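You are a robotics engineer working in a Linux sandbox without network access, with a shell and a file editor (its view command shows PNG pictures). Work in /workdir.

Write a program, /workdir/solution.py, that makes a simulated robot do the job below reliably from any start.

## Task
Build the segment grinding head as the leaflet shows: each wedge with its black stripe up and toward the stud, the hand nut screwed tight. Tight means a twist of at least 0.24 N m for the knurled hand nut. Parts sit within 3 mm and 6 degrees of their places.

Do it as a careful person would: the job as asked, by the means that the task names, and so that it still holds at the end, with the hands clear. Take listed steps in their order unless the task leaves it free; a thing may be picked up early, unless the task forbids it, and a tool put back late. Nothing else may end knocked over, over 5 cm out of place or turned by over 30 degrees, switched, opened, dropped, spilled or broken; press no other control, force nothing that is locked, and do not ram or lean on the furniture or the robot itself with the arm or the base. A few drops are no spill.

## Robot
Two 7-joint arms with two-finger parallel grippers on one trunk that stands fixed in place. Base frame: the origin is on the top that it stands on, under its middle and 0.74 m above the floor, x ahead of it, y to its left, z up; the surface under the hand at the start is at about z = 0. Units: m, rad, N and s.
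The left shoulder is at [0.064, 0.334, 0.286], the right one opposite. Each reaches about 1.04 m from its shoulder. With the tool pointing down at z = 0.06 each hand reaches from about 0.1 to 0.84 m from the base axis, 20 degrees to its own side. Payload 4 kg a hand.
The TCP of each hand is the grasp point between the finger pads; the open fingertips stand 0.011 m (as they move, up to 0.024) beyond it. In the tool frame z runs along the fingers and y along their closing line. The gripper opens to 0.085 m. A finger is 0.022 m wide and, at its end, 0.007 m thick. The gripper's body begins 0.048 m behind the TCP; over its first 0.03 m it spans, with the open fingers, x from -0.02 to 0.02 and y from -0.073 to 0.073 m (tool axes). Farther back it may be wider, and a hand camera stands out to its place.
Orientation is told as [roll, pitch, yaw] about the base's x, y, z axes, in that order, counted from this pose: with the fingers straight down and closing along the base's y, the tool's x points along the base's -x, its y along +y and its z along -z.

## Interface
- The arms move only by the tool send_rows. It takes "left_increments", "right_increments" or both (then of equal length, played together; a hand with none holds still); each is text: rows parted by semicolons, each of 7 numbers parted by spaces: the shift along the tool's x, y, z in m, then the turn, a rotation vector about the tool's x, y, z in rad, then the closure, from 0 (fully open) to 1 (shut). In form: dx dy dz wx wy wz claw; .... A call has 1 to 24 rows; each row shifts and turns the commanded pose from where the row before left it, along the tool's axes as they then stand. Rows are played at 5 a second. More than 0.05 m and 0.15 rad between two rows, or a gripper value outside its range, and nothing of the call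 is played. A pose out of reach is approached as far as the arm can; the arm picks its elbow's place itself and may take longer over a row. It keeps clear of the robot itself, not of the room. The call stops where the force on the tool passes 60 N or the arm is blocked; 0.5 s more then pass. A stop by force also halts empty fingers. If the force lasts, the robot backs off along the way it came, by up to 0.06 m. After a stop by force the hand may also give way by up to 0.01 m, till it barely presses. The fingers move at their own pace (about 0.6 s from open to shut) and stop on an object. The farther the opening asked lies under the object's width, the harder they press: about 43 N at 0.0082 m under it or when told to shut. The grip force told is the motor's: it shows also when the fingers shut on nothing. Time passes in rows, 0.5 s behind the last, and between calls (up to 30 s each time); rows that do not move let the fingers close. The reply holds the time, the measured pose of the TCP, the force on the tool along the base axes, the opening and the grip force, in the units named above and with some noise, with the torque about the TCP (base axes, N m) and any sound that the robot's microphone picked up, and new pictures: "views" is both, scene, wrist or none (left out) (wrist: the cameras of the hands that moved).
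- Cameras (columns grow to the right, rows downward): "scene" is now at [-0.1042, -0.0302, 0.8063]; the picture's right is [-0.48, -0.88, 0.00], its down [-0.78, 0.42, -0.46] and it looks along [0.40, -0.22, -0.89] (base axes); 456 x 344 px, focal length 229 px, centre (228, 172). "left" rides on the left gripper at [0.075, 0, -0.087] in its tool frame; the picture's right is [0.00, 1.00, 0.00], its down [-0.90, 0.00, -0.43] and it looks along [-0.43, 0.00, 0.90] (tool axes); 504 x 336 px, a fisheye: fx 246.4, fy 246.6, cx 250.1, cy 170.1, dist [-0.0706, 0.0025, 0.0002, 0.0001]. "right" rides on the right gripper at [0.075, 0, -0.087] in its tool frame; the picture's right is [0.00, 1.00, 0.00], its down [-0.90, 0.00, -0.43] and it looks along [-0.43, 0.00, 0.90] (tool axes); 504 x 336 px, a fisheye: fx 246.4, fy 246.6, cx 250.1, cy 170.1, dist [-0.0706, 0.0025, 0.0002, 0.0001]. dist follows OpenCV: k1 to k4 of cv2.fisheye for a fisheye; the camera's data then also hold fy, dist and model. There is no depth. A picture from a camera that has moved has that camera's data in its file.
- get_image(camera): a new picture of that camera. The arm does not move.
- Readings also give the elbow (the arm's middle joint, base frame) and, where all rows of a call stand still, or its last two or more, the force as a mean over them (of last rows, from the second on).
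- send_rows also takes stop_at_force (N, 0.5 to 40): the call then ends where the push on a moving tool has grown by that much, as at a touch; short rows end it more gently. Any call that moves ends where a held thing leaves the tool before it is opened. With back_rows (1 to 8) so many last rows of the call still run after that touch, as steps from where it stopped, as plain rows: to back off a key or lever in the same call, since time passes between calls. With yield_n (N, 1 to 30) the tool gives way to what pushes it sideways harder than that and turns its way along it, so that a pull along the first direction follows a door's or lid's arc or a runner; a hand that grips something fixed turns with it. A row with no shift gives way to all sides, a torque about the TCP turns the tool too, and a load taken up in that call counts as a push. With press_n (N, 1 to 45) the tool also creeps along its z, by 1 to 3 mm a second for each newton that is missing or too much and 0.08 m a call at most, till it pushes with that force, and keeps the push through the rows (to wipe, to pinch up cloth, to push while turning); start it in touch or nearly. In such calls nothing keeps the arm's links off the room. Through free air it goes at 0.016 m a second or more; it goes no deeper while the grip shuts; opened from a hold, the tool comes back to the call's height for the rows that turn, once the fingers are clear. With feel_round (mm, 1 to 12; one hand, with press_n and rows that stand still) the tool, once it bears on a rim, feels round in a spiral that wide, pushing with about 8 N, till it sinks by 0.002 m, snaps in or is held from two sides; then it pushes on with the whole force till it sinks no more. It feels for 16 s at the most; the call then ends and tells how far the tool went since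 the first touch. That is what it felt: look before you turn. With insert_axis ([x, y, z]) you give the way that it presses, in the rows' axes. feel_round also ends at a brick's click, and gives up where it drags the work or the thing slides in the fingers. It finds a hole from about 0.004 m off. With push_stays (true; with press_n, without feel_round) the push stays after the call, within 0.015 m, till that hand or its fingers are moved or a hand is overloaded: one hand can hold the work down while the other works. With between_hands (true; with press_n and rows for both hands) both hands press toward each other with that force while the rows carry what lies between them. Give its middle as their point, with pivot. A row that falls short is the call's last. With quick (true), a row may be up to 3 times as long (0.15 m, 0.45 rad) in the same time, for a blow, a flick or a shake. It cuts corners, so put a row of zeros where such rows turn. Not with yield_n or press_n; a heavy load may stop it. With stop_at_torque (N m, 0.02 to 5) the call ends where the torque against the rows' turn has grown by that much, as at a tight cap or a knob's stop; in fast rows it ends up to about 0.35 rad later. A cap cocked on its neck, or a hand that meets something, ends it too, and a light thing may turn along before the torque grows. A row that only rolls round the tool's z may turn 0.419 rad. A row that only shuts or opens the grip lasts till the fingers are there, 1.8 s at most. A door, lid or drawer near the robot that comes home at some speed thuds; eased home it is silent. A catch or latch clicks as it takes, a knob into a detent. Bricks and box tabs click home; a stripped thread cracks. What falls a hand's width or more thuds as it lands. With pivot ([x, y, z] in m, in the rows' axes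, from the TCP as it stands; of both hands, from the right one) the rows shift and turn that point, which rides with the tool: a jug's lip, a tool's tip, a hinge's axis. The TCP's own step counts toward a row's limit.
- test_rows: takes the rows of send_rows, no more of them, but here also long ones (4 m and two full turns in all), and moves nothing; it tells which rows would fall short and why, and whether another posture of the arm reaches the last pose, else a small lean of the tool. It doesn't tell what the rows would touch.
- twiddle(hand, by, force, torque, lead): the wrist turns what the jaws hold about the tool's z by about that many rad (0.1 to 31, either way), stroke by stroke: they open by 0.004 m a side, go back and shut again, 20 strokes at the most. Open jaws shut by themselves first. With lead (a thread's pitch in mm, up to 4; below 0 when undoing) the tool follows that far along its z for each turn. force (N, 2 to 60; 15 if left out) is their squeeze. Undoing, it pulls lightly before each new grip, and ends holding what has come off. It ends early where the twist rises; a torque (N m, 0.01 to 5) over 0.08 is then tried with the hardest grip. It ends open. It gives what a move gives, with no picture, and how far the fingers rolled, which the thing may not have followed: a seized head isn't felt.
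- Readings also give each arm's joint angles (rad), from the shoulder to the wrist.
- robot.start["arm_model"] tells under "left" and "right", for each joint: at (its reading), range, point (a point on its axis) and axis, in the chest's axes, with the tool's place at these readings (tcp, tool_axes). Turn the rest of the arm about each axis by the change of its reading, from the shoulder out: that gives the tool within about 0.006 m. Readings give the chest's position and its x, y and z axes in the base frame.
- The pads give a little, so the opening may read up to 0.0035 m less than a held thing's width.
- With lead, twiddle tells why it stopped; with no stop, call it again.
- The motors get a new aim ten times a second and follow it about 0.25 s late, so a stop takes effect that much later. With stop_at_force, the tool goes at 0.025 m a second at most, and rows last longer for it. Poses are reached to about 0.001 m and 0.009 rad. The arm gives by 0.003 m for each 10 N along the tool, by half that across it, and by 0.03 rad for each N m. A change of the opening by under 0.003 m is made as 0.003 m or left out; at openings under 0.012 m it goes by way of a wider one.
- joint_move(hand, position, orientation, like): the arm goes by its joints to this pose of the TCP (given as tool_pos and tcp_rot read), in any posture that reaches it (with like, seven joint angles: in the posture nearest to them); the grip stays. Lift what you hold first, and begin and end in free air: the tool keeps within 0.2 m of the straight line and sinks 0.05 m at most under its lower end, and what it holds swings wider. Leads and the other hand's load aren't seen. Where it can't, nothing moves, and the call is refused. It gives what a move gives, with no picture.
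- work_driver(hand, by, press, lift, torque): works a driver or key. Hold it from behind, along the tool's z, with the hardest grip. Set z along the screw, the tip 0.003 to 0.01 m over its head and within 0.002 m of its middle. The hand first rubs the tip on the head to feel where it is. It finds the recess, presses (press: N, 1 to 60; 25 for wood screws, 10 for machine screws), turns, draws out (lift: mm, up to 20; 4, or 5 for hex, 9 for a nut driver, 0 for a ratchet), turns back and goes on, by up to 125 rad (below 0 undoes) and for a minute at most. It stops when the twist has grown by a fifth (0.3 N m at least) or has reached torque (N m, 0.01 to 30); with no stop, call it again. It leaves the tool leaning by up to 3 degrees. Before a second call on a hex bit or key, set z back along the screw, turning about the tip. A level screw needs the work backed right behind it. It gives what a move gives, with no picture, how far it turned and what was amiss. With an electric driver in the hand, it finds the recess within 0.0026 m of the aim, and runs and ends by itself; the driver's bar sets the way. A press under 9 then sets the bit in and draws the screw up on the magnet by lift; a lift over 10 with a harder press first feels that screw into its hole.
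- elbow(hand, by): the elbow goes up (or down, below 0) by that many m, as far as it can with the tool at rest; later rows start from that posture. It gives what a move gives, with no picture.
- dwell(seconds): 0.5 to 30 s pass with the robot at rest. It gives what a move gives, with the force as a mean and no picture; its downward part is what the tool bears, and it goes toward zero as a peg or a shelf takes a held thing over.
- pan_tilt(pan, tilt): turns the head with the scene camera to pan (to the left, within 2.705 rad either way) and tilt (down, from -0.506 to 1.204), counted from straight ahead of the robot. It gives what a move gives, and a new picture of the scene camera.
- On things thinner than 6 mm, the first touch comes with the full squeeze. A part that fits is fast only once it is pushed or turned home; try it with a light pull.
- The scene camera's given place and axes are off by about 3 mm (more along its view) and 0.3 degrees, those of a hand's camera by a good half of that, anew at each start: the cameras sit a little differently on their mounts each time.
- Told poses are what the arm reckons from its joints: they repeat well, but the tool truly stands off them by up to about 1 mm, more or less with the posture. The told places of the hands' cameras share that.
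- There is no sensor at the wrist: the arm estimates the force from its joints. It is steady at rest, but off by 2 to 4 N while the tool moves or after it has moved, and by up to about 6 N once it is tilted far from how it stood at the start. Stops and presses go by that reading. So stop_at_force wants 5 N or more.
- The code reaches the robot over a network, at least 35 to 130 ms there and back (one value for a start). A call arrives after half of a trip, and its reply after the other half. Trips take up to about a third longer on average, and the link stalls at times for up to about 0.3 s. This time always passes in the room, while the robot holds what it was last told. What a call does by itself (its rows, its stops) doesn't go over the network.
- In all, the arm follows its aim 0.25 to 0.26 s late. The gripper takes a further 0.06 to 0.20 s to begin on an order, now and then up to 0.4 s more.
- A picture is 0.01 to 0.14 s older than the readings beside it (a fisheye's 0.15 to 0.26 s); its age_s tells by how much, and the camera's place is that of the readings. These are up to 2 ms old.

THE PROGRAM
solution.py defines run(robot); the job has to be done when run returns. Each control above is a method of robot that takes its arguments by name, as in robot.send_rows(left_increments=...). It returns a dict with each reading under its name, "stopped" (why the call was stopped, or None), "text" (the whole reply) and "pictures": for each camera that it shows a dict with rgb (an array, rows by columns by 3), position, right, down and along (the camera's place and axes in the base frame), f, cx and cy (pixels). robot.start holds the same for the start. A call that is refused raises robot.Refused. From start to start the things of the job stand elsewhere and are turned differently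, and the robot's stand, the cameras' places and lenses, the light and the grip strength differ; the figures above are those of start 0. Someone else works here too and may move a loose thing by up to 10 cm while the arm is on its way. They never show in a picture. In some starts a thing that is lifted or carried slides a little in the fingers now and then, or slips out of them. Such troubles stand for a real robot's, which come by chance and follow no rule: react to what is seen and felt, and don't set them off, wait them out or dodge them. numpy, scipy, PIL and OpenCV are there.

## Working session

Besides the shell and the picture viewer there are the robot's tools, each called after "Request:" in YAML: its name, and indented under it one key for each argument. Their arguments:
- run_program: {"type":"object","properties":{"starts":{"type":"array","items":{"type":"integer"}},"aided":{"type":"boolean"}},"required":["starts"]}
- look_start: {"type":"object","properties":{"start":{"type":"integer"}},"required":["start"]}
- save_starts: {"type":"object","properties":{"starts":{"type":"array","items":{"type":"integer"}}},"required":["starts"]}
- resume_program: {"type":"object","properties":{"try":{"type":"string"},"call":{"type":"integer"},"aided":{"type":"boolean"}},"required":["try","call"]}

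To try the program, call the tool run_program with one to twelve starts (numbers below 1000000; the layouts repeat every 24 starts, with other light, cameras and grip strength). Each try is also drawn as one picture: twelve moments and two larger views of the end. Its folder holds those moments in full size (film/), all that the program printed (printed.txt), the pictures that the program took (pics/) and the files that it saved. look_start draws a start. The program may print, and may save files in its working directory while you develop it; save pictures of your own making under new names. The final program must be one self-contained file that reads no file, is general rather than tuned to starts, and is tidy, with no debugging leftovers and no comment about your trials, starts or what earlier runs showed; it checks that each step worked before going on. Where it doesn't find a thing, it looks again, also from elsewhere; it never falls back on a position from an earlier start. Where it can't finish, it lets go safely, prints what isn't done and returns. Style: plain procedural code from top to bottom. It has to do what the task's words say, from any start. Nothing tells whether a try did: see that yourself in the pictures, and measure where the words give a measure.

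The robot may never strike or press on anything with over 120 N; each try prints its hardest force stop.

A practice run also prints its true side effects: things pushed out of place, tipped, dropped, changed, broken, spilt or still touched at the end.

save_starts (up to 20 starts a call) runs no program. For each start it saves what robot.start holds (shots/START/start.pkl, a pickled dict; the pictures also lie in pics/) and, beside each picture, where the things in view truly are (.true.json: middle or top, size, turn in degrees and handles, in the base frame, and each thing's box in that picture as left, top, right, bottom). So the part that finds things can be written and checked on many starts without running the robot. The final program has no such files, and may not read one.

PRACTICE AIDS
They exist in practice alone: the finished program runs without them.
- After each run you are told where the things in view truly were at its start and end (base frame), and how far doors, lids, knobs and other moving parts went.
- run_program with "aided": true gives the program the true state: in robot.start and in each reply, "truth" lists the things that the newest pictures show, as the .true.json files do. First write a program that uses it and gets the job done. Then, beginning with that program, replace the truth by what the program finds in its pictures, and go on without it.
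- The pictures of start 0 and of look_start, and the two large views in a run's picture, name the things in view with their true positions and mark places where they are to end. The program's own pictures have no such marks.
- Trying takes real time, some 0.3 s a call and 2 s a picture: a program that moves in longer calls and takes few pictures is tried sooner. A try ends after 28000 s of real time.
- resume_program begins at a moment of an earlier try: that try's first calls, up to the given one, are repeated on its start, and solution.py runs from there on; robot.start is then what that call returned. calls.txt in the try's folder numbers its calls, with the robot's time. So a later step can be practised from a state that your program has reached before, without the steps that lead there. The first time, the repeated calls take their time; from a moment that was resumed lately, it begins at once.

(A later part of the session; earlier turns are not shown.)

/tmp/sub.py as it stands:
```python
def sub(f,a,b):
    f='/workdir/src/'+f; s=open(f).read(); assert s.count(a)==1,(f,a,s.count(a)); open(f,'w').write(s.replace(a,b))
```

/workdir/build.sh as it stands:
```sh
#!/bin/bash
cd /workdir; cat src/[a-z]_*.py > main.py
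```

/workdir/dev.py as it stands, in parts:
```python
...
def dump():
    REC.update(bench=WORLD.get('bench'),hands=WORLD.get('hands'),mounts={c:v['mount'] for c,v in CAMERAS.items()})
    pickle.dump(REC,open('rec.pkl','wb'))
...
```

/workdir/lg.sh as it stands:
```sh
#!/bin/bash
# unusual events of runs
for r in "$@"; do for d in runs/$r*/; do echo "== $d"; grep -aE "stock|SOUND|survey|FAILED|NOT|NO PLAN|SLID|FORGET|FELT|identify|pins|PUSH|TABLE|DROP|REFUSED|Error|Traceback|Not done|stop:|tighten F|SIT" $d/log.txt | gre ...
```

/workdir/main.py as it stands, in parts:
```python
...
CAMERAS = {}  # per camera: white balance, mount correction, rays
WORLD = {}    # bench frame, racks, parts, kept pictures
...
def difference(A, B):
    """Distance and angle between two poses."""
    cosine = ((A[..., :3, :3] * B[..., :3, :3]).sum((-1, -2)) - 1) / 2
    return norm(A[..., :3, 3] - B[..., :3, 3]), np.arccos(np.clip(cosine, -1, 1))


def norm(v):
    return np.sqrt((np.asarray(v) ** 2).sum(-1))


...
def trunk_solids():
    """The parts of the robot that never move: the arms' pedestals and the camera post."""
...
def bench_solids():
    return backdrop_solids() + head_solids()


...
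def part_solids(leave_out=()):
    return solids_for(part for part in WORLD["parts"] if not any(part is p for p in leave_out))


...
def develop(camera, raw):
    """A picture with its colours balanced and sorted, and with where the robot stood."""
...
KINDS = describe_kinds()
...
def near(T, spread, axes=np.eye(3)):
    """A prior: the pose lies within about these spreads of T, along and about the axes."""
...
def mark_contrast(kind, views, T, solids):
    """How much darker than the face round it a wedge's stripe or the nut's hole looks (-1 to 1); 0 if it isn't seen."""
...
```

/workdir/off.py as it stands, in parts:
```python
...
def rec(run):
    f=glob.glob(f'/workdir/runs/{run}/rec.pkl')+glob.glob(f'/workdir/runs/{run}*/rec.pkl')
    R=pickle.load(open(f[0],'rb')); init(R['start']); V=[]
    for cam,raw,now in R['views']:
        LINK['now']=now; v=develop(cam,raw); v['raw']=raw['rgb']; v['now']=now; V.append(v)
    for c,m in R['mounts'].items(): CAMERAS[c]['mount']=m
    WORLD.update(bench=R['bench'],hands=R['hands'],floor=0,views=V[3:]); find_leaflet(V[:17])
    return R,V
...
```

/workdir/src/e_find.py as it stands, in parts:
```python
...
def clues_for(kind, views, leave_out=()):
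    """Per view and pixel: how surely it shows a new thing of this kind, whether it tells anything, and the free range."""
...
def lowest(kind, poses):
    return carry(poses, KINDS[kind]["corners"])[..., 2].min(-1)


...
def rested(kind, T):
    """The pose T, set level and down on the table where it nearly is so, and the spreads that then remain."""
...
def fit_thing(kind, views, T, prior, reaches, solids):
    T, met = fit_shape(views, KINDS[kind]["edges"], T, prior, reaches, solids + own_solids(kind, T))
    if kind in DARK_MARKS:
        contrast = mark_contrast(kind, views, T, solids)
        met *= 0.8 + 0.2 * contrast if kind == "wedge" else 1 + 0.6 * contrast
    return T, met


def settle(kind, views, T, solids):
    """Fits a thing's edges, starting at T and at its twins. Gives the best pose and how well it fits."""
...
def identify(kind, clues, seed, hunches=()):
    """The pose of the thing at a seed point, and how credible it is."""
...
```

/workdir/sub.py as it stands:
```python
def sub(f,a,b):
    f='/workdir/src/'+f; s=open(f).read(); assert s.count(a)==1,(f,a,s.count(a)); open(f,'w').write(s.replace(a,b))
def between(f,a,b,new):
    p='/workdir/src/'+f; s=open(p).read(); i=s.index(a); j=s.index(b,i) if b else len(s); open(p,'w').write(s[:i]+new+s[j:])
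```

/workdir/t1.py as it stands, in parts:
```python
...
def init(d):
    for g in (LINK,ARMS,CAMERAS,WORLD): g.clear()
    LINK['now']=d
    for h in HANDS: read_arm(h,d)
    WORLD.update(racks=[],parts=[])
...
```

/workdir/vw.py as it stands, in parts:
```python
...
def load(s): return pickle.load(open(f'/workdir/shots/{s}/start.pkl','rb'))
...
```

```bash
cd /workdir; N=45 W=150 ./lg.sh 030_start89; grep -a "screw\|tighten" runs/030_start89/log.txt | cut -c1-140; python - <<'E'
import pickle
R=pickle.load(open('runs/030_start89/rec.pkl','rb'))
print(R['twiddles'][-1][:900])
seen=None
for T in R['truth']:
    d=[(t['name'][-4:],t['centre'],t['yaw'],t['tilt']) for t in T or [] if 'disc' in t['name'] or 'pin' in t['name']]
    d=[x for x in d if x[1][2]>.05 and x[1][2]<.09]
    if d and d!=seen and len(d)==3: print(d); seen=d
E
```

```text
== runs/030_start89/
[ 156.6] SLID [ 1.5 -0. -4.8] -0.46 T [-0. -2.3 -5. ] tilt 0 (mine 1)
[ 170.5] FELT [1.57 1.92 4.67]
[ 276.2] SLID [-0.6 0. 2.9] -1.38 T [0.1 0.2 0.1] tilt 1 (mine 1)
[ 301.1] stop: send_rows
[ 302.2] FORGET wedge by note [ 54. -319. 164.]
[ 304.3] TAKE FAILED 0.0299 0.0
[ 316.2] identify wedge 3 0.50 [ 13.4 -331.9 14.9] up [-0.94 -0.35 0. ] T [ 0.6 -0.1 0.1] tilt 90 (mine 90)
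[ 316.2] identify wedge 3 0.51 [ 13.4 -331.9 14.9] up [-0.94 -0.35 0. ] T [ 0.6 -0.1 0.1] tilt 90 (mine 90)
[ 359.4] plan wedge left TABLE cost 10.6 [ 53.6 100.7 20. ]  w 14 tilt 15
[ 369.8] stop: send_rows
[ 371.1] FORGET wedge by note [ 60. 102. 182.]
[ 373.1] TAKE FAILED 0.0155 0.0
[ 386.8] identify wedge 3 0.62 [ 59.9 143. 7.9] up [0.32 0.95 0. ] T [-0.3 -1. 0.1] tilt 90 (mine 90)
[ 386.8] plan wedge left TABLE cost 12.8 [ 13.4 -331.9 14.9] up [-0.94 -0.35 0. ] w 14 tilt 15
[ 449.5] plan wedge left TABLE cost 13.9 [ 59.9 143. 7.9] up [0.32 0.95 0. ] w 30 tilt 15
[ 491.4] SLID [-1.6 0. 2.7] -1.38 T [ 0.5 -0.2 2.8] tilt 1 (mine 1)
[ 502.3] plan wedge left TABLE cost 14.1 [-186.5 -111.4 7.9] up [-1. -0.09 0. ] w 30 tilt 15
[ 526.6] plan wedge left TABLE cost 9.3 [ 120.9 -360. 7.9] up [-0.71 -0.71 -0. ] w 30 tilt 30
[ 543.7] stop: joint_move stopped (left hand): the held thing left the tool; the commanded pose is now the measured one 
[ 545.0] FORGET wedge by note [-170. -308. 160.]
[ 564.8] identify wedge 3 0.61 [-221.4 -326.2 5.5] up [-0.77 -0.62 0.12] T [ 0.5 -0.5 2.5] tilt 90 (mine 83)
[ 569.7] REFUSED joint_move it found no way there; nothing moved
[ 569.7] CLOSE IN FAILED
[ 585.8] REFUSED joint_move it found no way there; nothing moved
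[ 585.8] CLOSE IN FAILED
[ 585.8] plan wedge left TABLE cost 14.2 [-221.4 -326.2 5.5] up [-0.77 -0.62 0.12] w 30 tilt 38
[ 613.2] DROP GENTLY
[ 688.5] identify wedge 2 0.45 [-221.3 -326.5 5.7] up [ 0.78 0.62 -0.12] T [ 0.4 -0.2 2.3] tilt 90 (mine 83)
[ 688.5] plan wedge left TABLE cost 10.7 [-221.3 -326.5 5.7] up [ 0.78 0.62 -0.12] w 30 tilt 22
[ 740.0] SLID [1.4 0. 4.2] 1.38 T [-1.5 -0.6 3.9] tilt 180 (mine 1)
[ 751.6] plan wedge right TABLE cost 14.5 [-144.4 82.6 20. ] up [ 0. -0. 1.] w 14 tilt 30
[ 766.4] SLID [-2.1 -0. -3.7] 2.06 T [ 0.5 0.1 -0.2] tilt 3 (mine 2)
[ 809.1] DOES NOT SIT wedge 2 0.27 T [-1.8 -0.9 4. ] tilt 167 (mine 0)
[ 820.5] DOES NOT SIT wedge 2 0.24 T [-1.8 -0.9 4. ] tilt 167 (mine 0)
[ 834.9] identify wedge 3 0.28 [-45.6 -25.8 51.5] up [-0. -0. -1.] T [-3. -2.1 2.5] tilt 167 (mine 0)
[ 834.9] plan wedge right TABLE cost 18.5 [-45.6 -25.8 51.5] up [-0. -0. -1.] w 30 tilt 0
[ 853.4] SLID [ 3.6 -0. -2.6] 7.79 T [0.5 0.3 0.5] tilt 167 (mine 8)
[ 856.2] SLID [ 1.5 0. -1.7] 1.83 T [-0.2 -2.1 -2. ] tilt 175 (mine 2)
[ 865.2] plan wedge right TABLE cost 16.3 [ 119.4 -359.5 20. ] up [ 0. -0. -1.] w 30 tilt 60
[ 892.1] SLID [ 0.4 -0. 2.6] 0.69 T [ 0.9 -0.4 0.4] tilt 90 (mine 89)
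[ 897.1] plan wedge left TABLE cost 10.7 [ -79.7 -340. 7.9] up [-1. 0. -0.] w 30 tilt 15
[ 922.6] stop: joint_move stopped (left hand): the held thing left the tool; the commanded pose is now the measured one 
[ 926.0] FORGET wedge by note [ -66. -330. 165.]
[ 937.7] identify wedge 3 0.64 [ -39.6 -308.8 7.9] up [-1. -0.09 0. ] T [-0.3 -1.1 0.1] tilt 90 (mine 90)
[ 937.7] plan wedge left TABLE cost 9.6 [ -39.6 -308.8 7.9] up [-1. -0.09 0. ] w 30 tilt 15
[1452.3 #1018]   screw 12.5 12.497 None z 127.7 w 52.6
[1515.8 #1021]   screw 12.5 12.497 None z 127.6 w 53.6
[1577.4 #1024]   screw 12.5 12.497 None z 124.4 w 53.6
[1595.5 #1027]   screw 12.5 1.868 the twist at the wrist rose to the torque asked for z 123.5 w 53.6
[1595.5 #1027]   tighten True
clock: 1595.5
left_tool_pos: [0.2455, 0.1746, 0.1235]
left_tcp_rot: [-0.017, 0.002, -0.989]
left_ft_force: [1.7, 0.5, -2.3]
left_mean force: [1.73, 0.34, -2.26]
left_moment: [0.0, 0.25, -0.16]
left_gripper_width: 0.0536
left_gripper_force: 0.1
left_joint angles: [-0.33, 0.86, -1.632, 2.37, 0.986, 1.107, 2.208]
left_elbow: [0.354, 0.4431, 0.5651]
right_tool_pos: [0.0226, -0.6287, 0.4487]
right_tcp_rot: [-0.003, 0.004, 2.585]
right_ft_force: [0.0, -0.2, -2.2]
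right_mean force: [0.17, -0.19, -2.27]
right_moment: [-0.06, -0.06, -0.13]
right_gripper_width: 0.0292
right_gripper_force: 0.1
right_joint angles: [-0.267, -0.176, 1.206, 1.452, 0.162, 1.751, 0.941]
right_elbow: [-0.008, -0.321, 0.7011]
chest position: [0.0, -0.0001, 0.2861]
chest axes: [[1.0, 0.0, 0.0], [0.0, 1.0, 0.0], [0.0, 0.0, 1.0]]
head pan, tilt: [0.557, 1.201]
fingers rolled: 1.868
strokes: 3
stopped: the twist at the wrist r
[(' pin', [0.246, 0.206, 0.063], -146.0, 5), (' pin', [0.244, 0.142, 0.063], -135.0, 4), ('disc', [0.245, 0.174, 0.083], -95.0, 0)]
```

```bash
cd /workdir; grep -a -A12 "plan disc" runs/030_start89/log.txt | cut -c1-150; python - <<'E'
import pickle,glob
for f in sorted(glob.glob('runs/0[23][09]_*/rec.pkl')):
    R=pickle.load(open(f,'rb'))
    d=[]
    for i,T in enumerate(R['truth']):
        for t in T or []:
            if 'disc' in t['name'] and .08<t['centre'][2]<.09 and (not d or d[-1][1]!=t['yaw']): d.append((i-len(R['truth']),t['yaw']))
    print(f[5:16],d)
E
```

```text
[ 997.8 #718] plan disc left head cost 1.4 [178.7 367.4  13. ] up [0. 0. 1.] w 38 tilt 0
[1001.4 #721]   jm left
[1005.4 #723]   FORGET disc by review [179. 367.  13.]
[1005.4 #723]   CLOSE IN FAILED
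[1016.9 #735]   identify disc 3 0.69 [262.4 345.5  13. ] up [-0.  0.  1.] TRUE off [0.4 0.2 0. ] tilt 0 (mine 0)
[1016.9 #735] plan disc left head cost 1.4 [262.4 345.5  13. ] up [-0.  0.  1.] w 38 tilt 0
[1021.2 #739]   confirm 0.77 [ 0.1 -1.   0. ] TRUE off [0.3 1.2 0. ] tilt 0 (mine 0)
[1035.2 #750]   SLID [ 1.6 -0.  -2.7] 1.38 TRUE off [-1.3 -0.9 -3.4] tilt 0 (mine 1)
[1040.9 #754]   sink [ 0.19 -0.32 40.13] -> [ 0.25 -0.63  3.13]
[1043.2 #756]   sink [ 0.36 -0.45  4.93] -> [ 0.36 -0.25  2.93]
[1045.4 #758]   sink [ 0.46 -0.57  3.93] -> [ 0.16 -0.87  3.03]
[1047.8 #760]   sink [ 0.15 -0.4   3.93] -> [ 0.13 -0.63  3.23]
[1050.2 #762]   sink [-0.04 -0.67  4.93] -> [-0.23 -0.87  3.13]
[1065.2 #773] plan segment left head cost 2.5 [ -5.  131.5  42.5] up [ 0. -0.  1.] w 18 tilt 15
[1070.7 #777]   confirm 0.77 [-0.5  0.3  0. ] TRUE off [ 1.1 -0.8  0.5] tilt 0 (mine 0)
[1087.2 #793]   sink [-0.17 -0.26 22.17] -> [ 0.21 -0.36 -0.63]
[1089.0 #795] plan segment left head cost 1.5 [126.7 -98.6  42.5] up [ 0. -0. -1.] w 50 tilt 15
[1093.0 #799]   confirm 0.65 [0.9 0.5 0. ] TRUE off [-0.3 -0.9  0.5] tilt 0 (mine 0)
029_start64 [(-35, 90.0)]
029_start65 []
029_start66 [(-30, 89.0)]
029_start67 [(-28, -90.0)]
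029_start68 [(-42, 90.0)]
029_start69 [(-45, 90.0)]
029_start71 [(-35, 90.0)]
029_start72 [(-28, -90.0)]
029_start73 [(-245, -90.0)]
029_start74 [(-87, -90.0), (-46, -91.0)]
029_start76 [(-28, 90.0)]
029_start85 [(-29, 90.0), (-14, 91.0), (-2, 90.0)]
030_start77 [(-52, -135.0), (-2, -136.0)]
030_start78 [(-35, 89.0)]
030_start79 [(-28, 90.0)]
030_start80 [(-63, -90.0)]
030_start81 [(-32, 91.0), (-2, 90.0)]
030_start82 [(-35, -90.0)]
030_start83 [(-35, 90.0)]
030_start84 [(-34, -90.0)]
030_start86 [(-28, 90.0)]
030_start87 [(-33, -90.0)]
030_start89 [(-39, -95.0)]
030_start98 [(-38, -90.0)]
```

```bash
cd /workdir; cat > t45.py <<'E'
"stripe contrast at the last look before a pick; slide statistics"
from t18 import *
out=[];cs=[]
for f in sorted(glob.glob('runs/029*/rec.pkl')+glob.glob('runs/030*/rec.pkl')):
    run=f.split('/')[1]; R=pickle.load(open(f,'rb')); init(R['start']); WORLD.update(hands=R['hands'],floor=0,leaflet=R['travels'][-1]['world']['leaflet'])
    for c,raw,now in R['views'][:10]: LINK['now']=now; develop(c,raw)
    for c,m in R['mounts'].items(): CAMERAS[c]['mount']=m
    for k in R['kept']:
        v=k['view']; WORLD.update(parts=k['parts'],bench=k['bench'])
        if k['tag']=='pick' and k['kind']=='wedge':
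            me=min([p for p in k['parts'] if p['pose'] is not None],key=lambda p:difference(p['pose'],k['T'])[0])
            c=mark_contrast('wedge',[v],k['T'],trunk_solids()+bench_solids()+part_solids([me])); cs.append(round(c,2))
            if c<.5: print(run,k['now']['clock'],round(c,2),k['T'][2,2].round(1))
        if k['tag'] in('held','slid') and k['true']:
            c=np.array(min(k['true'],key=lambda t:norm(t[0]-k['T0'][:3,3]))[0])
            if norm(c-k['T0'][:3,3])<.02: out.append((run,k['now']['clock'],k['kind'],k['wide'],k['tag'],norm(c-k['T0'][:3,3])*1000,norm(c-k['T'][:3,3])*1000))
print(len(cs),np.quantile(cs,[.1,.25,.5]))
for kind in ORDER:
    o=[x for x in out if x[2]==kind]; s=[x for x in o if x[4]=='slid']
    print(kind,len(o),'slid',[(round(x[5],1),round(x[6],1)) for x in s],'missed',[round(x[5],1) for x in o if x[4]=='held' and x[5]>2.5])
E
timeout 550 python t45.py | sed 's/np.float64//g'
```

```text
029_start64 342.3 0.0 0.1
029_start64 370.4 -1.0 0.1
029_start66 342.6 0.0 0.0
030_start80 364.8 0.0 -0.0
030_start80 435.5 0.0 -0.0
030_start89 454.3 0.0 0.0
030_start89 507.0 0.0 -0.0
030_start89 594.8 0.0 0.1
030_start89 692.7 -0.02 -0.1
030_start89 730.0 0.43 1.0
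030_start89 838.3 0.0 -1.0
030_start89 877.5 0.0 -1.0
030_start98 456.2 0.03 -0.1
030_start98 501.7 -0.86 1.0
030_start98 541.4 0.0 -1.0
180 [0.958 1.    1.   ]
pin 112 slid [((1.4), (1.4)), ((0.6), (3.6)), ((0.9), (4.1)), ((2.4), (5.0)), ((1.6), (3.4)), ((0.5), (2.0)), ((1.7), (2.9)), ((1.2), (1.3)), ((2.0), (3.6)), ((2.4), (2.1)), ((1.4), (3.0)), ((1.4), (4.3)), ((1.1), (4.4)), ((1.2), (2.7)), ((0.5), (2.3)), ((0.9), (5.5)), ((0.4), (2.3))] missed [(2.8), (2.8), (3.0), (4.9), (4.2), (5.0), (4.6), (2.9), (3.5), (3.1), (3.1), (3.1), (3.1), (2.9), (4.2), (4.0), (4.7), (4.8), (3.5), (2.6), (2.8), (5.7)]
sleeve 46 slid [((2.3), (1.2)), ((3.0), (0.6))] missed [(3.0), (3.5)]
wedge 353 slid [((1.3), (2.1)), ((4.0), (0.9)), ((4.2), (0.6)), ((2.7), (2.2)), ((2.5), (2.2)), ((4.2), (1.1)), ((4.6), (1.3)), ((2.9), (0.3)), ((0.8), (2.9)), ((3.0), (4.2)), ((4.2), (0.5)), ((4.6), (0.8)), ((0.7), (2.9)), ((2.1), (1.1)), ((3.2), (4.2))] missed [(2.7), (3.0), (2.8), (2.8), (3.0), (3.0), (2.9), (2.9), (2.9), (2.9), (4.8), (4.9), (2.8), (3.8), (4.4)]
disc 47 slid [((0.7), (1.8)), ((4.3), (1.6)), ((0.7), (3.7)), ((3.3), (0.9))] missed [(4.5)]
segment 382 slid [((6.1), (1.6)), ((1.4), (2.0)), ((2.6), (2.1)), ((1.3), (2.0)), ((5.3), (0.7)), ((3.9), (0.8)), ((0.6), (0.6)), ((1.1), (3.2)), ((0.3), (5.0)), ((7.0), (2.3)), ((2.3), (1.7)), ((4.3), (0.9)), ((3.3), (1.0)), ((3.9), (1.6)), ((2.6), (1.1)), ((2.9), (1.0)), ((2.6), (0.2)), ((2.7), (1.2)), ((1.7), (1.5)), ((1.7), (1.3)), ((7.3), (2.3)), ((10.7), (4.2)), ((0.4), (2.9)), ((0.9), (1.9)), ((2.2), (0.9)), ((3.9), (1.1)), ((6.5), (0.7)), ((3.8), (1.0)), ((3.7), (0.4)), ((1.1), (1.3)), ((6.9), (1.0)), ((1.9), (1.7)), ((0.5), (1.6)), ((2.3), (3.5)), ((0.7), (2.3)), ((5.4), (2.5)), ((0.8), (1.7)), ((2.0), (1.7)), ((0.7), (2.4)), ((0.6), (2.8)), ((11.9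), (1.0)), ((0.6), (6.6))] missed [(4.6), (4.8), (6.4), (6.9), (3.0), (3.2), (2.6), (4.8), (4.5), (6.0), (3.4), (3.9), (4.7), (2.9), (3.4), (5.1), (4.3), (3.7), (4.5), (4.0), (3.9), (5.5), (2.9), (2.7), (2.7), (2.6), (3.0), (2.7), (2.6), (6.6), (6.3)]
nut 47 slid [((5.4), (2.1))] missed []
```

```bash
cd /workdir; cat > t46.py <<'E'
"replays identify calls for lying wedges"
from t18 import *
def cases(run):
    R=pickle.load(open(f'runs/{run}/rec.pkl','rb')); groups={}
    for k in R.get('kept',[]):
        if k['tag']=='identify' and k['kind']=='wedge' and abs(k['T'][2,2])<.9: groups.setdefault((k['now']['clock'],tuple((k['T'][:2,3]*50).round())),[]).append(k)
    if not groups: return
    init(R['start']); WORLD.update(hands=R['hands'],floor=0,leaflet=R['travels'][-1]['world'].get('leaflet',np.array([.182,0,0])),mirages=[])
    for c,raw,now in R['views'][:12]: LINK['now']=now; develop(c,raw)
    for c,m in R['mounts'].items(): CAMERAS[c]['mount']=m
    for c,g in groups.items():
        k=g[0]; idx=sorted({x['view']['index'] for x in g}); views=[]
        for i in idx: cam,raw,now=R['views'][i]; LINK['now']=now; views.append(develop(cam,raw))
        ts=[t for T in R['truth'][max(0,idx[0]-2):idx[-1]-1] for t in T or [] if 'brass wedge' in t['name']]
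        if not ts: continue
        t=min(ts,key=lambda t:norm(t['centre']-k['T'][:3,3]))
        if norm(t['centre']-k['T'][:3,3])>.01: continue
        yield dict(run=run,clock=c[0],views=views,parts=k['parts'],bench=k['bench'],T=k['T'],true=t,cameras={a:dict(b) for a,b in CAMERAS.items()},leaflet=WORLD['leaflet'],arms=dict(ARMS))
if __name__=='__main__':
    C=[c for f in sorted(glob.glob('runs/0[23]*/rec.pkl')) if f[5:8]>='020' for c in cases(f.split('/')[1])]
    pickle.dump(C,open('view/lying.pkl','wb'))
    for c in C: t=c['true']; print(c['run'],c['clock'],len(c['views']),'true z',t['centre'][2],'tilt',t['tilt'],'yaw',t['yaw'],t.get('foot_top_z'),'| mine z %.1f'%(c['T'][2,3]*1000),'x',c['T'][:3,0].round(2),'z',c['T'][:3,2].round(2))
E
timeout 550 python t46.py
```

```text
Traceback (most recent call last):
  File "/workdir/t46.py", line 20, in <module>
    C=[c for f in sorted(glob.glob('runs/0[23]*/rec.pkl')) if f[5:8]>='020' for c in cases(f.split('/')[1])]
                                                                                     ~~~~~^^^^^^^^^^^^^^^^^
  File "/workdir/t46.py", line 8, in cases
    init(R['start']); WORLD.update(hands=R['hands'],floor=0,leaflet=R['travels'][-1]['world'].get('leaflet',np.array([.182,0,0])),mirages=[])
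                                                                    ~^^^^^^^^^^^
KeyError: 'travels'
```

```bash
cd /workdir; sed -i "s/    if not groups: return/    if not groups or 'travels' not in R: return/" t46.py; timeout 550 python t46.py
```

```text
Traceback (most recent call last):
  File "/workdir/t46.py", line 20, in <module>
    C=[c for f in sorted(glob.glob('runs/0[23]*/rec.pkl')) if f[5:8]>='020' for c in cases(f.split('/')[1])]
                                                                                     ~~~~~^^^^^^^^^^^^^^^^^
  File "/workdir/t46.py", line 10, in cases
    for c,m in R['mounts'].items(): CAMERAS[c]['mount']=m
                                    ~~~~~~~^^^
KeyError: 'scene'
```

```bash
cd /workdir; sed -i "s/    for c,m in R\['mounts'\].items(): CAMERAS\[c\]\['mount'\]=m/    for c,raw,now in R['views']:\n        if c not in CAMERAS: LINK['now']=now; develop(c,raw)\n    for c in CAMERAS: CAMERAS[c]['mount']=R['mounts'][c]/" t46.py; timeout 550 python t46.py
```

```text
022_start15 394.0 3 true z 0.023 tilt 55 yaw 11.0 [-0.001, 0.047] | mine z 22.8 x [ 0.98  0.2  -0.  ] z [ 0.17 -0.8   0.57]
022_start15 413.8 3 true z 0.023 tilt 55 yaw 11.0 [-0.001, 0.047] | mine z 22.9 x [ 0.98  0.2  -0.01] z [ 0.16 -0.8   0.57]
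022_start15 633.5 3 true z 0.005 tilt 83 yaw -76.0 [-0.005, 0.016] | mine z 5.5 x [ 0.03 -0.12  0.99] z [-0.25  0.96  0.12]
022_start20 357.3 3 true z 0.005 tilt 83 yaw 115.0 [-0.005, 0.016] | mine z 5.4 x [-0.05  0.11  0.99] z [ 0.43 -0.9   0.12]
024_start22 439.9 3 true z 0.015 tilt 90 yaw 50.0 [0.0, 0.03] | mine z 15.0 x [0.65 0.76 0.  ] z [ 0.76 -0.65  0.  ]
024_start22 487.8 3 true z 0.005 tilt 83 yaw 83.0 [-0.005, 0.016] | mine z 5.8 x [ 0.01 -0.23 -0.97] z [ 0.13  0.96 -0.23]
024_start22 511.4 3 true z 0.005 tilt 83 yaw 83.0 [-0.005, 0.016] | mine z 6.3 x [ 0.   -0.2  -0.98] z [ 0.14  0.97 -0.2 ]
024_start40 226.7 3 true z 0.008 tilt 90 yaw -81.0 [0.0, 0.016] | mine z 2.6 x [-0.11 -0.05  0.99] z [-0.95 -0.27 -0.11]
024_start40 454.3 3 true z 0.008 tilt 90 yaw -165.0 [0.0, 0.016] | mine z 3.3 x [-0.1  -0.02  0.99] z [-0.96 -0.25 -0.1 ]
024_start40 512.8 3 true z 0.008 tilt 90 yaw 135.0 [0.0, 0.016] | mine z 5.1 x [ 0.12 -0.2  -0.97] z [-0.69  0.69 -0.22]
024_start40 559.6 3 true z 0.008 tilt 90 yaw -28.0 [0.0, 0.016] | mine z 2.0 x [-0.08  0.03  1.  ] z [-0.94  0.33 -0.08]
024_start40 576.0 3 true z 0.008 tilt 90 yaw -28.0 [0.0, 0.016] | mine z 3.4 x [-0.12  0.    0.99] z [-0.94  0.33 -0.11]
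024_start40 711.5 3 true z 0.008 tilt 90 yaw 135.0 [0.0, 0.016] | mine z 2.5 x [-0.1   0.08  0.99] z [-0.7   0.7  -0.12]
024_start40 755.7 3 true z 0.008 tilt 90 yaw 135.0 [0.0, 0.016] | mine z 7.9 x [ 0. -0. -1.] z [ 0.7  -0.71  0.  ]
024_start43 288.8 3 true z 0.005 tilt 83 yaw 156.0 [-0.005, 0.016] | mine z 4.0 x [-0.13  0.05  0.99] z [-0.9   0.4  -0.14]
024_start43 315.4 3 true z 0.005 tilt 83 yaw 156.0 [-0.005, 0.016] | mine z 5.4 x [-0.11  0.05  0.99] z [ 0.91 -0.4   0.12]
024_start44 216.7 3 true z 0.008 tilt 90 yaw 45.0 [0.0, 0.016] | mine z 5.0 x [ 0.01 -0.12  0.99] z [-0.71 -0.7  -0.08]
024_start44 238.7 3 true z 0.008 tilt 90 yaw 45.0 [0.0, 0.016] | mine z 5.6 x [ 0.01 -0.07  1.  ] z [-0.7  -0.71 -0.05]
024_start44 437.9 3 true z 0.008 tilt 90 yaw -136.0 [0.0, 0.016] | mine z 7.9 x [-0.  0. -1.] z [0.72 0.69 0.  ]
024_start44 569.1 3 true z 0.008 tilt 90 yaw -136.0 [0.0, 0.016] | mine z 7.9 x [ 0. -0. -1.] z [0.72 0.69 0.  ]
024_start44 654.9 3 true z 0.005 tilt 83 yaw -41.0 [-0.005, 0.016] | mine z 5.4 x [ 0.09 -0.08  0.99] z [-0.74  0.66  0.12]
029_start64 391.6 3 true z 0.008 tilt 90 yaw -135.0 [0.0, 0.016] | mine z 7.8 x [ 0.  0. -1.] z [0.7  0.71 0.  ]
030_start80 300.7 3 true z 0.015 tilt 90 yaw -38.0 [0.0, 0.03] | mine z 14.9 x [ 0.78 -0.62  0.  ] z [-0.62 -0.78  0.  ]
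030_start80 325.4 3 true z 0.008 tilt 90 yaw -176.0 [0.0, 0.016] | mine z 4.5 x [ 0.11 -0.04  0.99] z [ 0.96 -0.24 -0.12]
030_start80 401.0 3 true z 0.008 tilt 90 yaw -15.0 [0.0, 0.016] | mine z 7.9 x [ 0.  0. -1.] z [-0.97  0.24 -0.  ]
030_start84 208.8 3 true z 0.023 tilt 60 yaw -158.0 [-0.002, 0.047] | mine z 21.8 x [-0.91 -0.35  0.24] z [ 0.42 -0.76  0.5 ]
030_start89 316.2 3 true z 0.015 tilt 90 yaw -69.0 [0.0, 0.03] | mine z 14.9 x [ 0.35 -0.94  0.  ] z [-0.94 -0.35  0.  ]
030_start89 386.8 3 true z 0.008 tilt 90 yaw 173.0 [0.0, 0.016] | mine z 7.9 x [ 0.  0. -1.] z [0.32 0.95 0.  ]
030_start89 564.8 3 true z 0.008 tilt 90 yaw -37.0 [0.0, 0.016] | mine z 5.5 x [0.09 0.08 0.99] z [-0.77 -0.62  0.12]
030_start89 688.5 2 true z 0.008 tilt 90 yaw 38.0 [0.0, 0.016] | mine z 5.7 x [0.07 0.11 0.99] z [ 0.78  0.62 -0.12]
030_start89 937.7 3 true z 0.008 tilt 90 yaw 41.0 [0.0, 0.016] | mine z 7.9 x [-0. -0. -1.] z [-1.   -0.09  0.  ]
030_start98 362.0 3 true z 0.008 tilt 90 yaw -155.0 [0.0, 0.016] | mine z 7.6 x [ 0.01 -0.07 -1.  ] z [ 0.5  -0.86  0.07]
030_start98 398.6 3 true z 0.008 tilt 90 yaw -155.0 [0.0, 0.016] | mine z 5.0 x [-0.05  0.14  0.99] z [-0.51  0.85 -0.15]
```

```bash
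cd /workdir; cat > e_.py <<'E'
from sub import *
between('e_find.py','def settle(kind','def refuted','''def settle(kind, views, T, solids):
    """Fits a thing's edges, starting at T and at its twins. Gives the best pose and how well it fits.

    A pose that leans counts for less, and one that reaches into the table for much less.
    """
    def fit(T, reaches):
        start, spread = rested(kind, T)
        T, met = fit_thing(kind, views, start, near(start, spread), reaches, solids)
        return T, met * (0.93 if spread[3] > 0.1 else 1) / (1 + (min(lowest(kind, T) + 0.001, 0) / 0.004) ** 2)

    return fit(max((fit(T @ twin, [3, 2]) for twin in KINDS[kind]["twins"]), key=lambda found: found[1])[0], [2, 1.5, 1.5])


''')
E
python e_.py; ./build.sh; cat > t47.py <<'E'
from t18 import *
C=pickle.load(open('view/lying.pkl','rb')); init(pickle.load(open('runs/030_start98/rec.pkl','rb'))['start'])
for c in C:
    if c['true']['centre'][2]>.01: continue
    CAMERAS.clear(); CAMERAS.update(c['cameras']); WORLD.update(parts=c['parts'],bench=c['bench'],leaflet=c['leaflet'],mirages=[],floor=0)
    T,s=identify('wedge',clues_for('wedge',c['views']),c['T'][:3,3])
    t=c['true']; print(c['run'],c['clock'],t['centre'][2],'| z %.1f'%(T[2,3]*1000),T[:3,2].round(2),'%.2f'%s,'contrast %.2f'%mark_contrast('wedge',c['views'],T,[]),'' if abs(T[2,3]-t['centre'][2])<.001 else 'WRONG',flush=True)
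E
timeout 550 python t47.py
```

```text
022_start15 633.5 0.005 | z 5.5 [-0.24  0.96  0.12] 0.72 contrast 1.00 
022_start20 357.3 0.005 | z 5.4 [ 0.43 -0.9   0.12] 0.50 contrast 0.00 
024_start22 487.8 0.005 | z 5.5 [-0.12 -0.98  0.12] 0.43 contrast 0.00 
024_start22 511.4 0.005 | z 5.4 [-0.13 -0.98  0.12] 0.36 contrast 0.00 
024_start40 226.7 0.008 | z 5.4 [0.95 0.29 0.12] 0.37 contrast 0.00 WRONG
024_start40 454.3 0.008 | z 7.9 [0.97 0.25 0.  ] 0.45 contrast 0.50 
024_start40 512.8 0.008 | z 5.4 [ 0.7  -0.7   0.12] 0.35 contrast 0.97 WRONG
024_start40 559.6 0.008 | z 7.9 [ 0.94 -0.35 -0.  ] 0.34 contrast 0.00 
024_start40 576.0 0.008 | z 7.9 [ 0.94 -0.34 -0.  ] 0.31 contrast 0.00 
024_start40 711.5 0.008 | z 7.9 [-0.7   0.72 -0.  ] 0.29 contrast 0.00 
024_start40 755.7 0.008 | z 7.9 [-0.7   0.72 -0.  ] 0.29 contrast 0.00 
024_start43 288.8 0.005 | z 5.4 [ 0.91 -0.4   0.12] 0.46 contrast 0.00 
024_start43 315.4 0.005 | z 5.4 [ 0.91 -0.4   0.12] 0.51 contrast 0.74 
024_start44 216.7 0.008 | z 7.9 [ 0.7   0.71 -0.  ] 0.55 contrast 0.00 
024_start44 238.7 0.008 | z 7.9 [ 0.71  0.7  -0.  ] 0.51 contrast 0.00 
024_start44 437.9 0.008 | z 5.5 [0.71 0.69 0.12] 0.53 contrast 0.00 WRONG
024_start44 569.1 0.008 | z 7.9 [0.72 0.69 0.  ] 0.56 contrast 0.00 
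024_start44 654.9 0.005 | z 5.4 [-0.74  0.66  0.12] 0.56 contrast 0.00 
029_start64 391.6 0.008 | z 7.8 [0.71 0.71 0.  ] 0.46 contrast 0.00 
030_start80 325.4 0.008 | z 7.9 [-0.97  0.23 -0.  ] 0.52 contrast 0.00 
030_start80 401.0 0.008 | z 7.9 [-0.97  0.24 -0.  ] 0.59 contrast 0.45 
030_start89 386.8 0.008 | z 7.9 [0.33 0.95 0.  ] 0.61 contrast 0.00 
030_start89 564.8 0.008 | z 7.9 [-0.78 -0.63  0.  ] 0.60 contrast 0.00 
030_start89 688.5 0.008 | z 7.9 [-0.78 -0.63  0.  ] 0.44 contrast 0.00 
030_start89 937.7 0.008 | z 7.9 [-1.   -0.09  0.  ] 0.63 contrast 0.58 
030_start98 362.0 0.008 | z 5.5 [ 0.5  -0.85  0.12] 0.46 contrast 0.00 WRONG
030_start98 398.6 0.008 | z 7.9 [ 0.53 -0.85  0.  ] 0.44 contrast 0.00 
```

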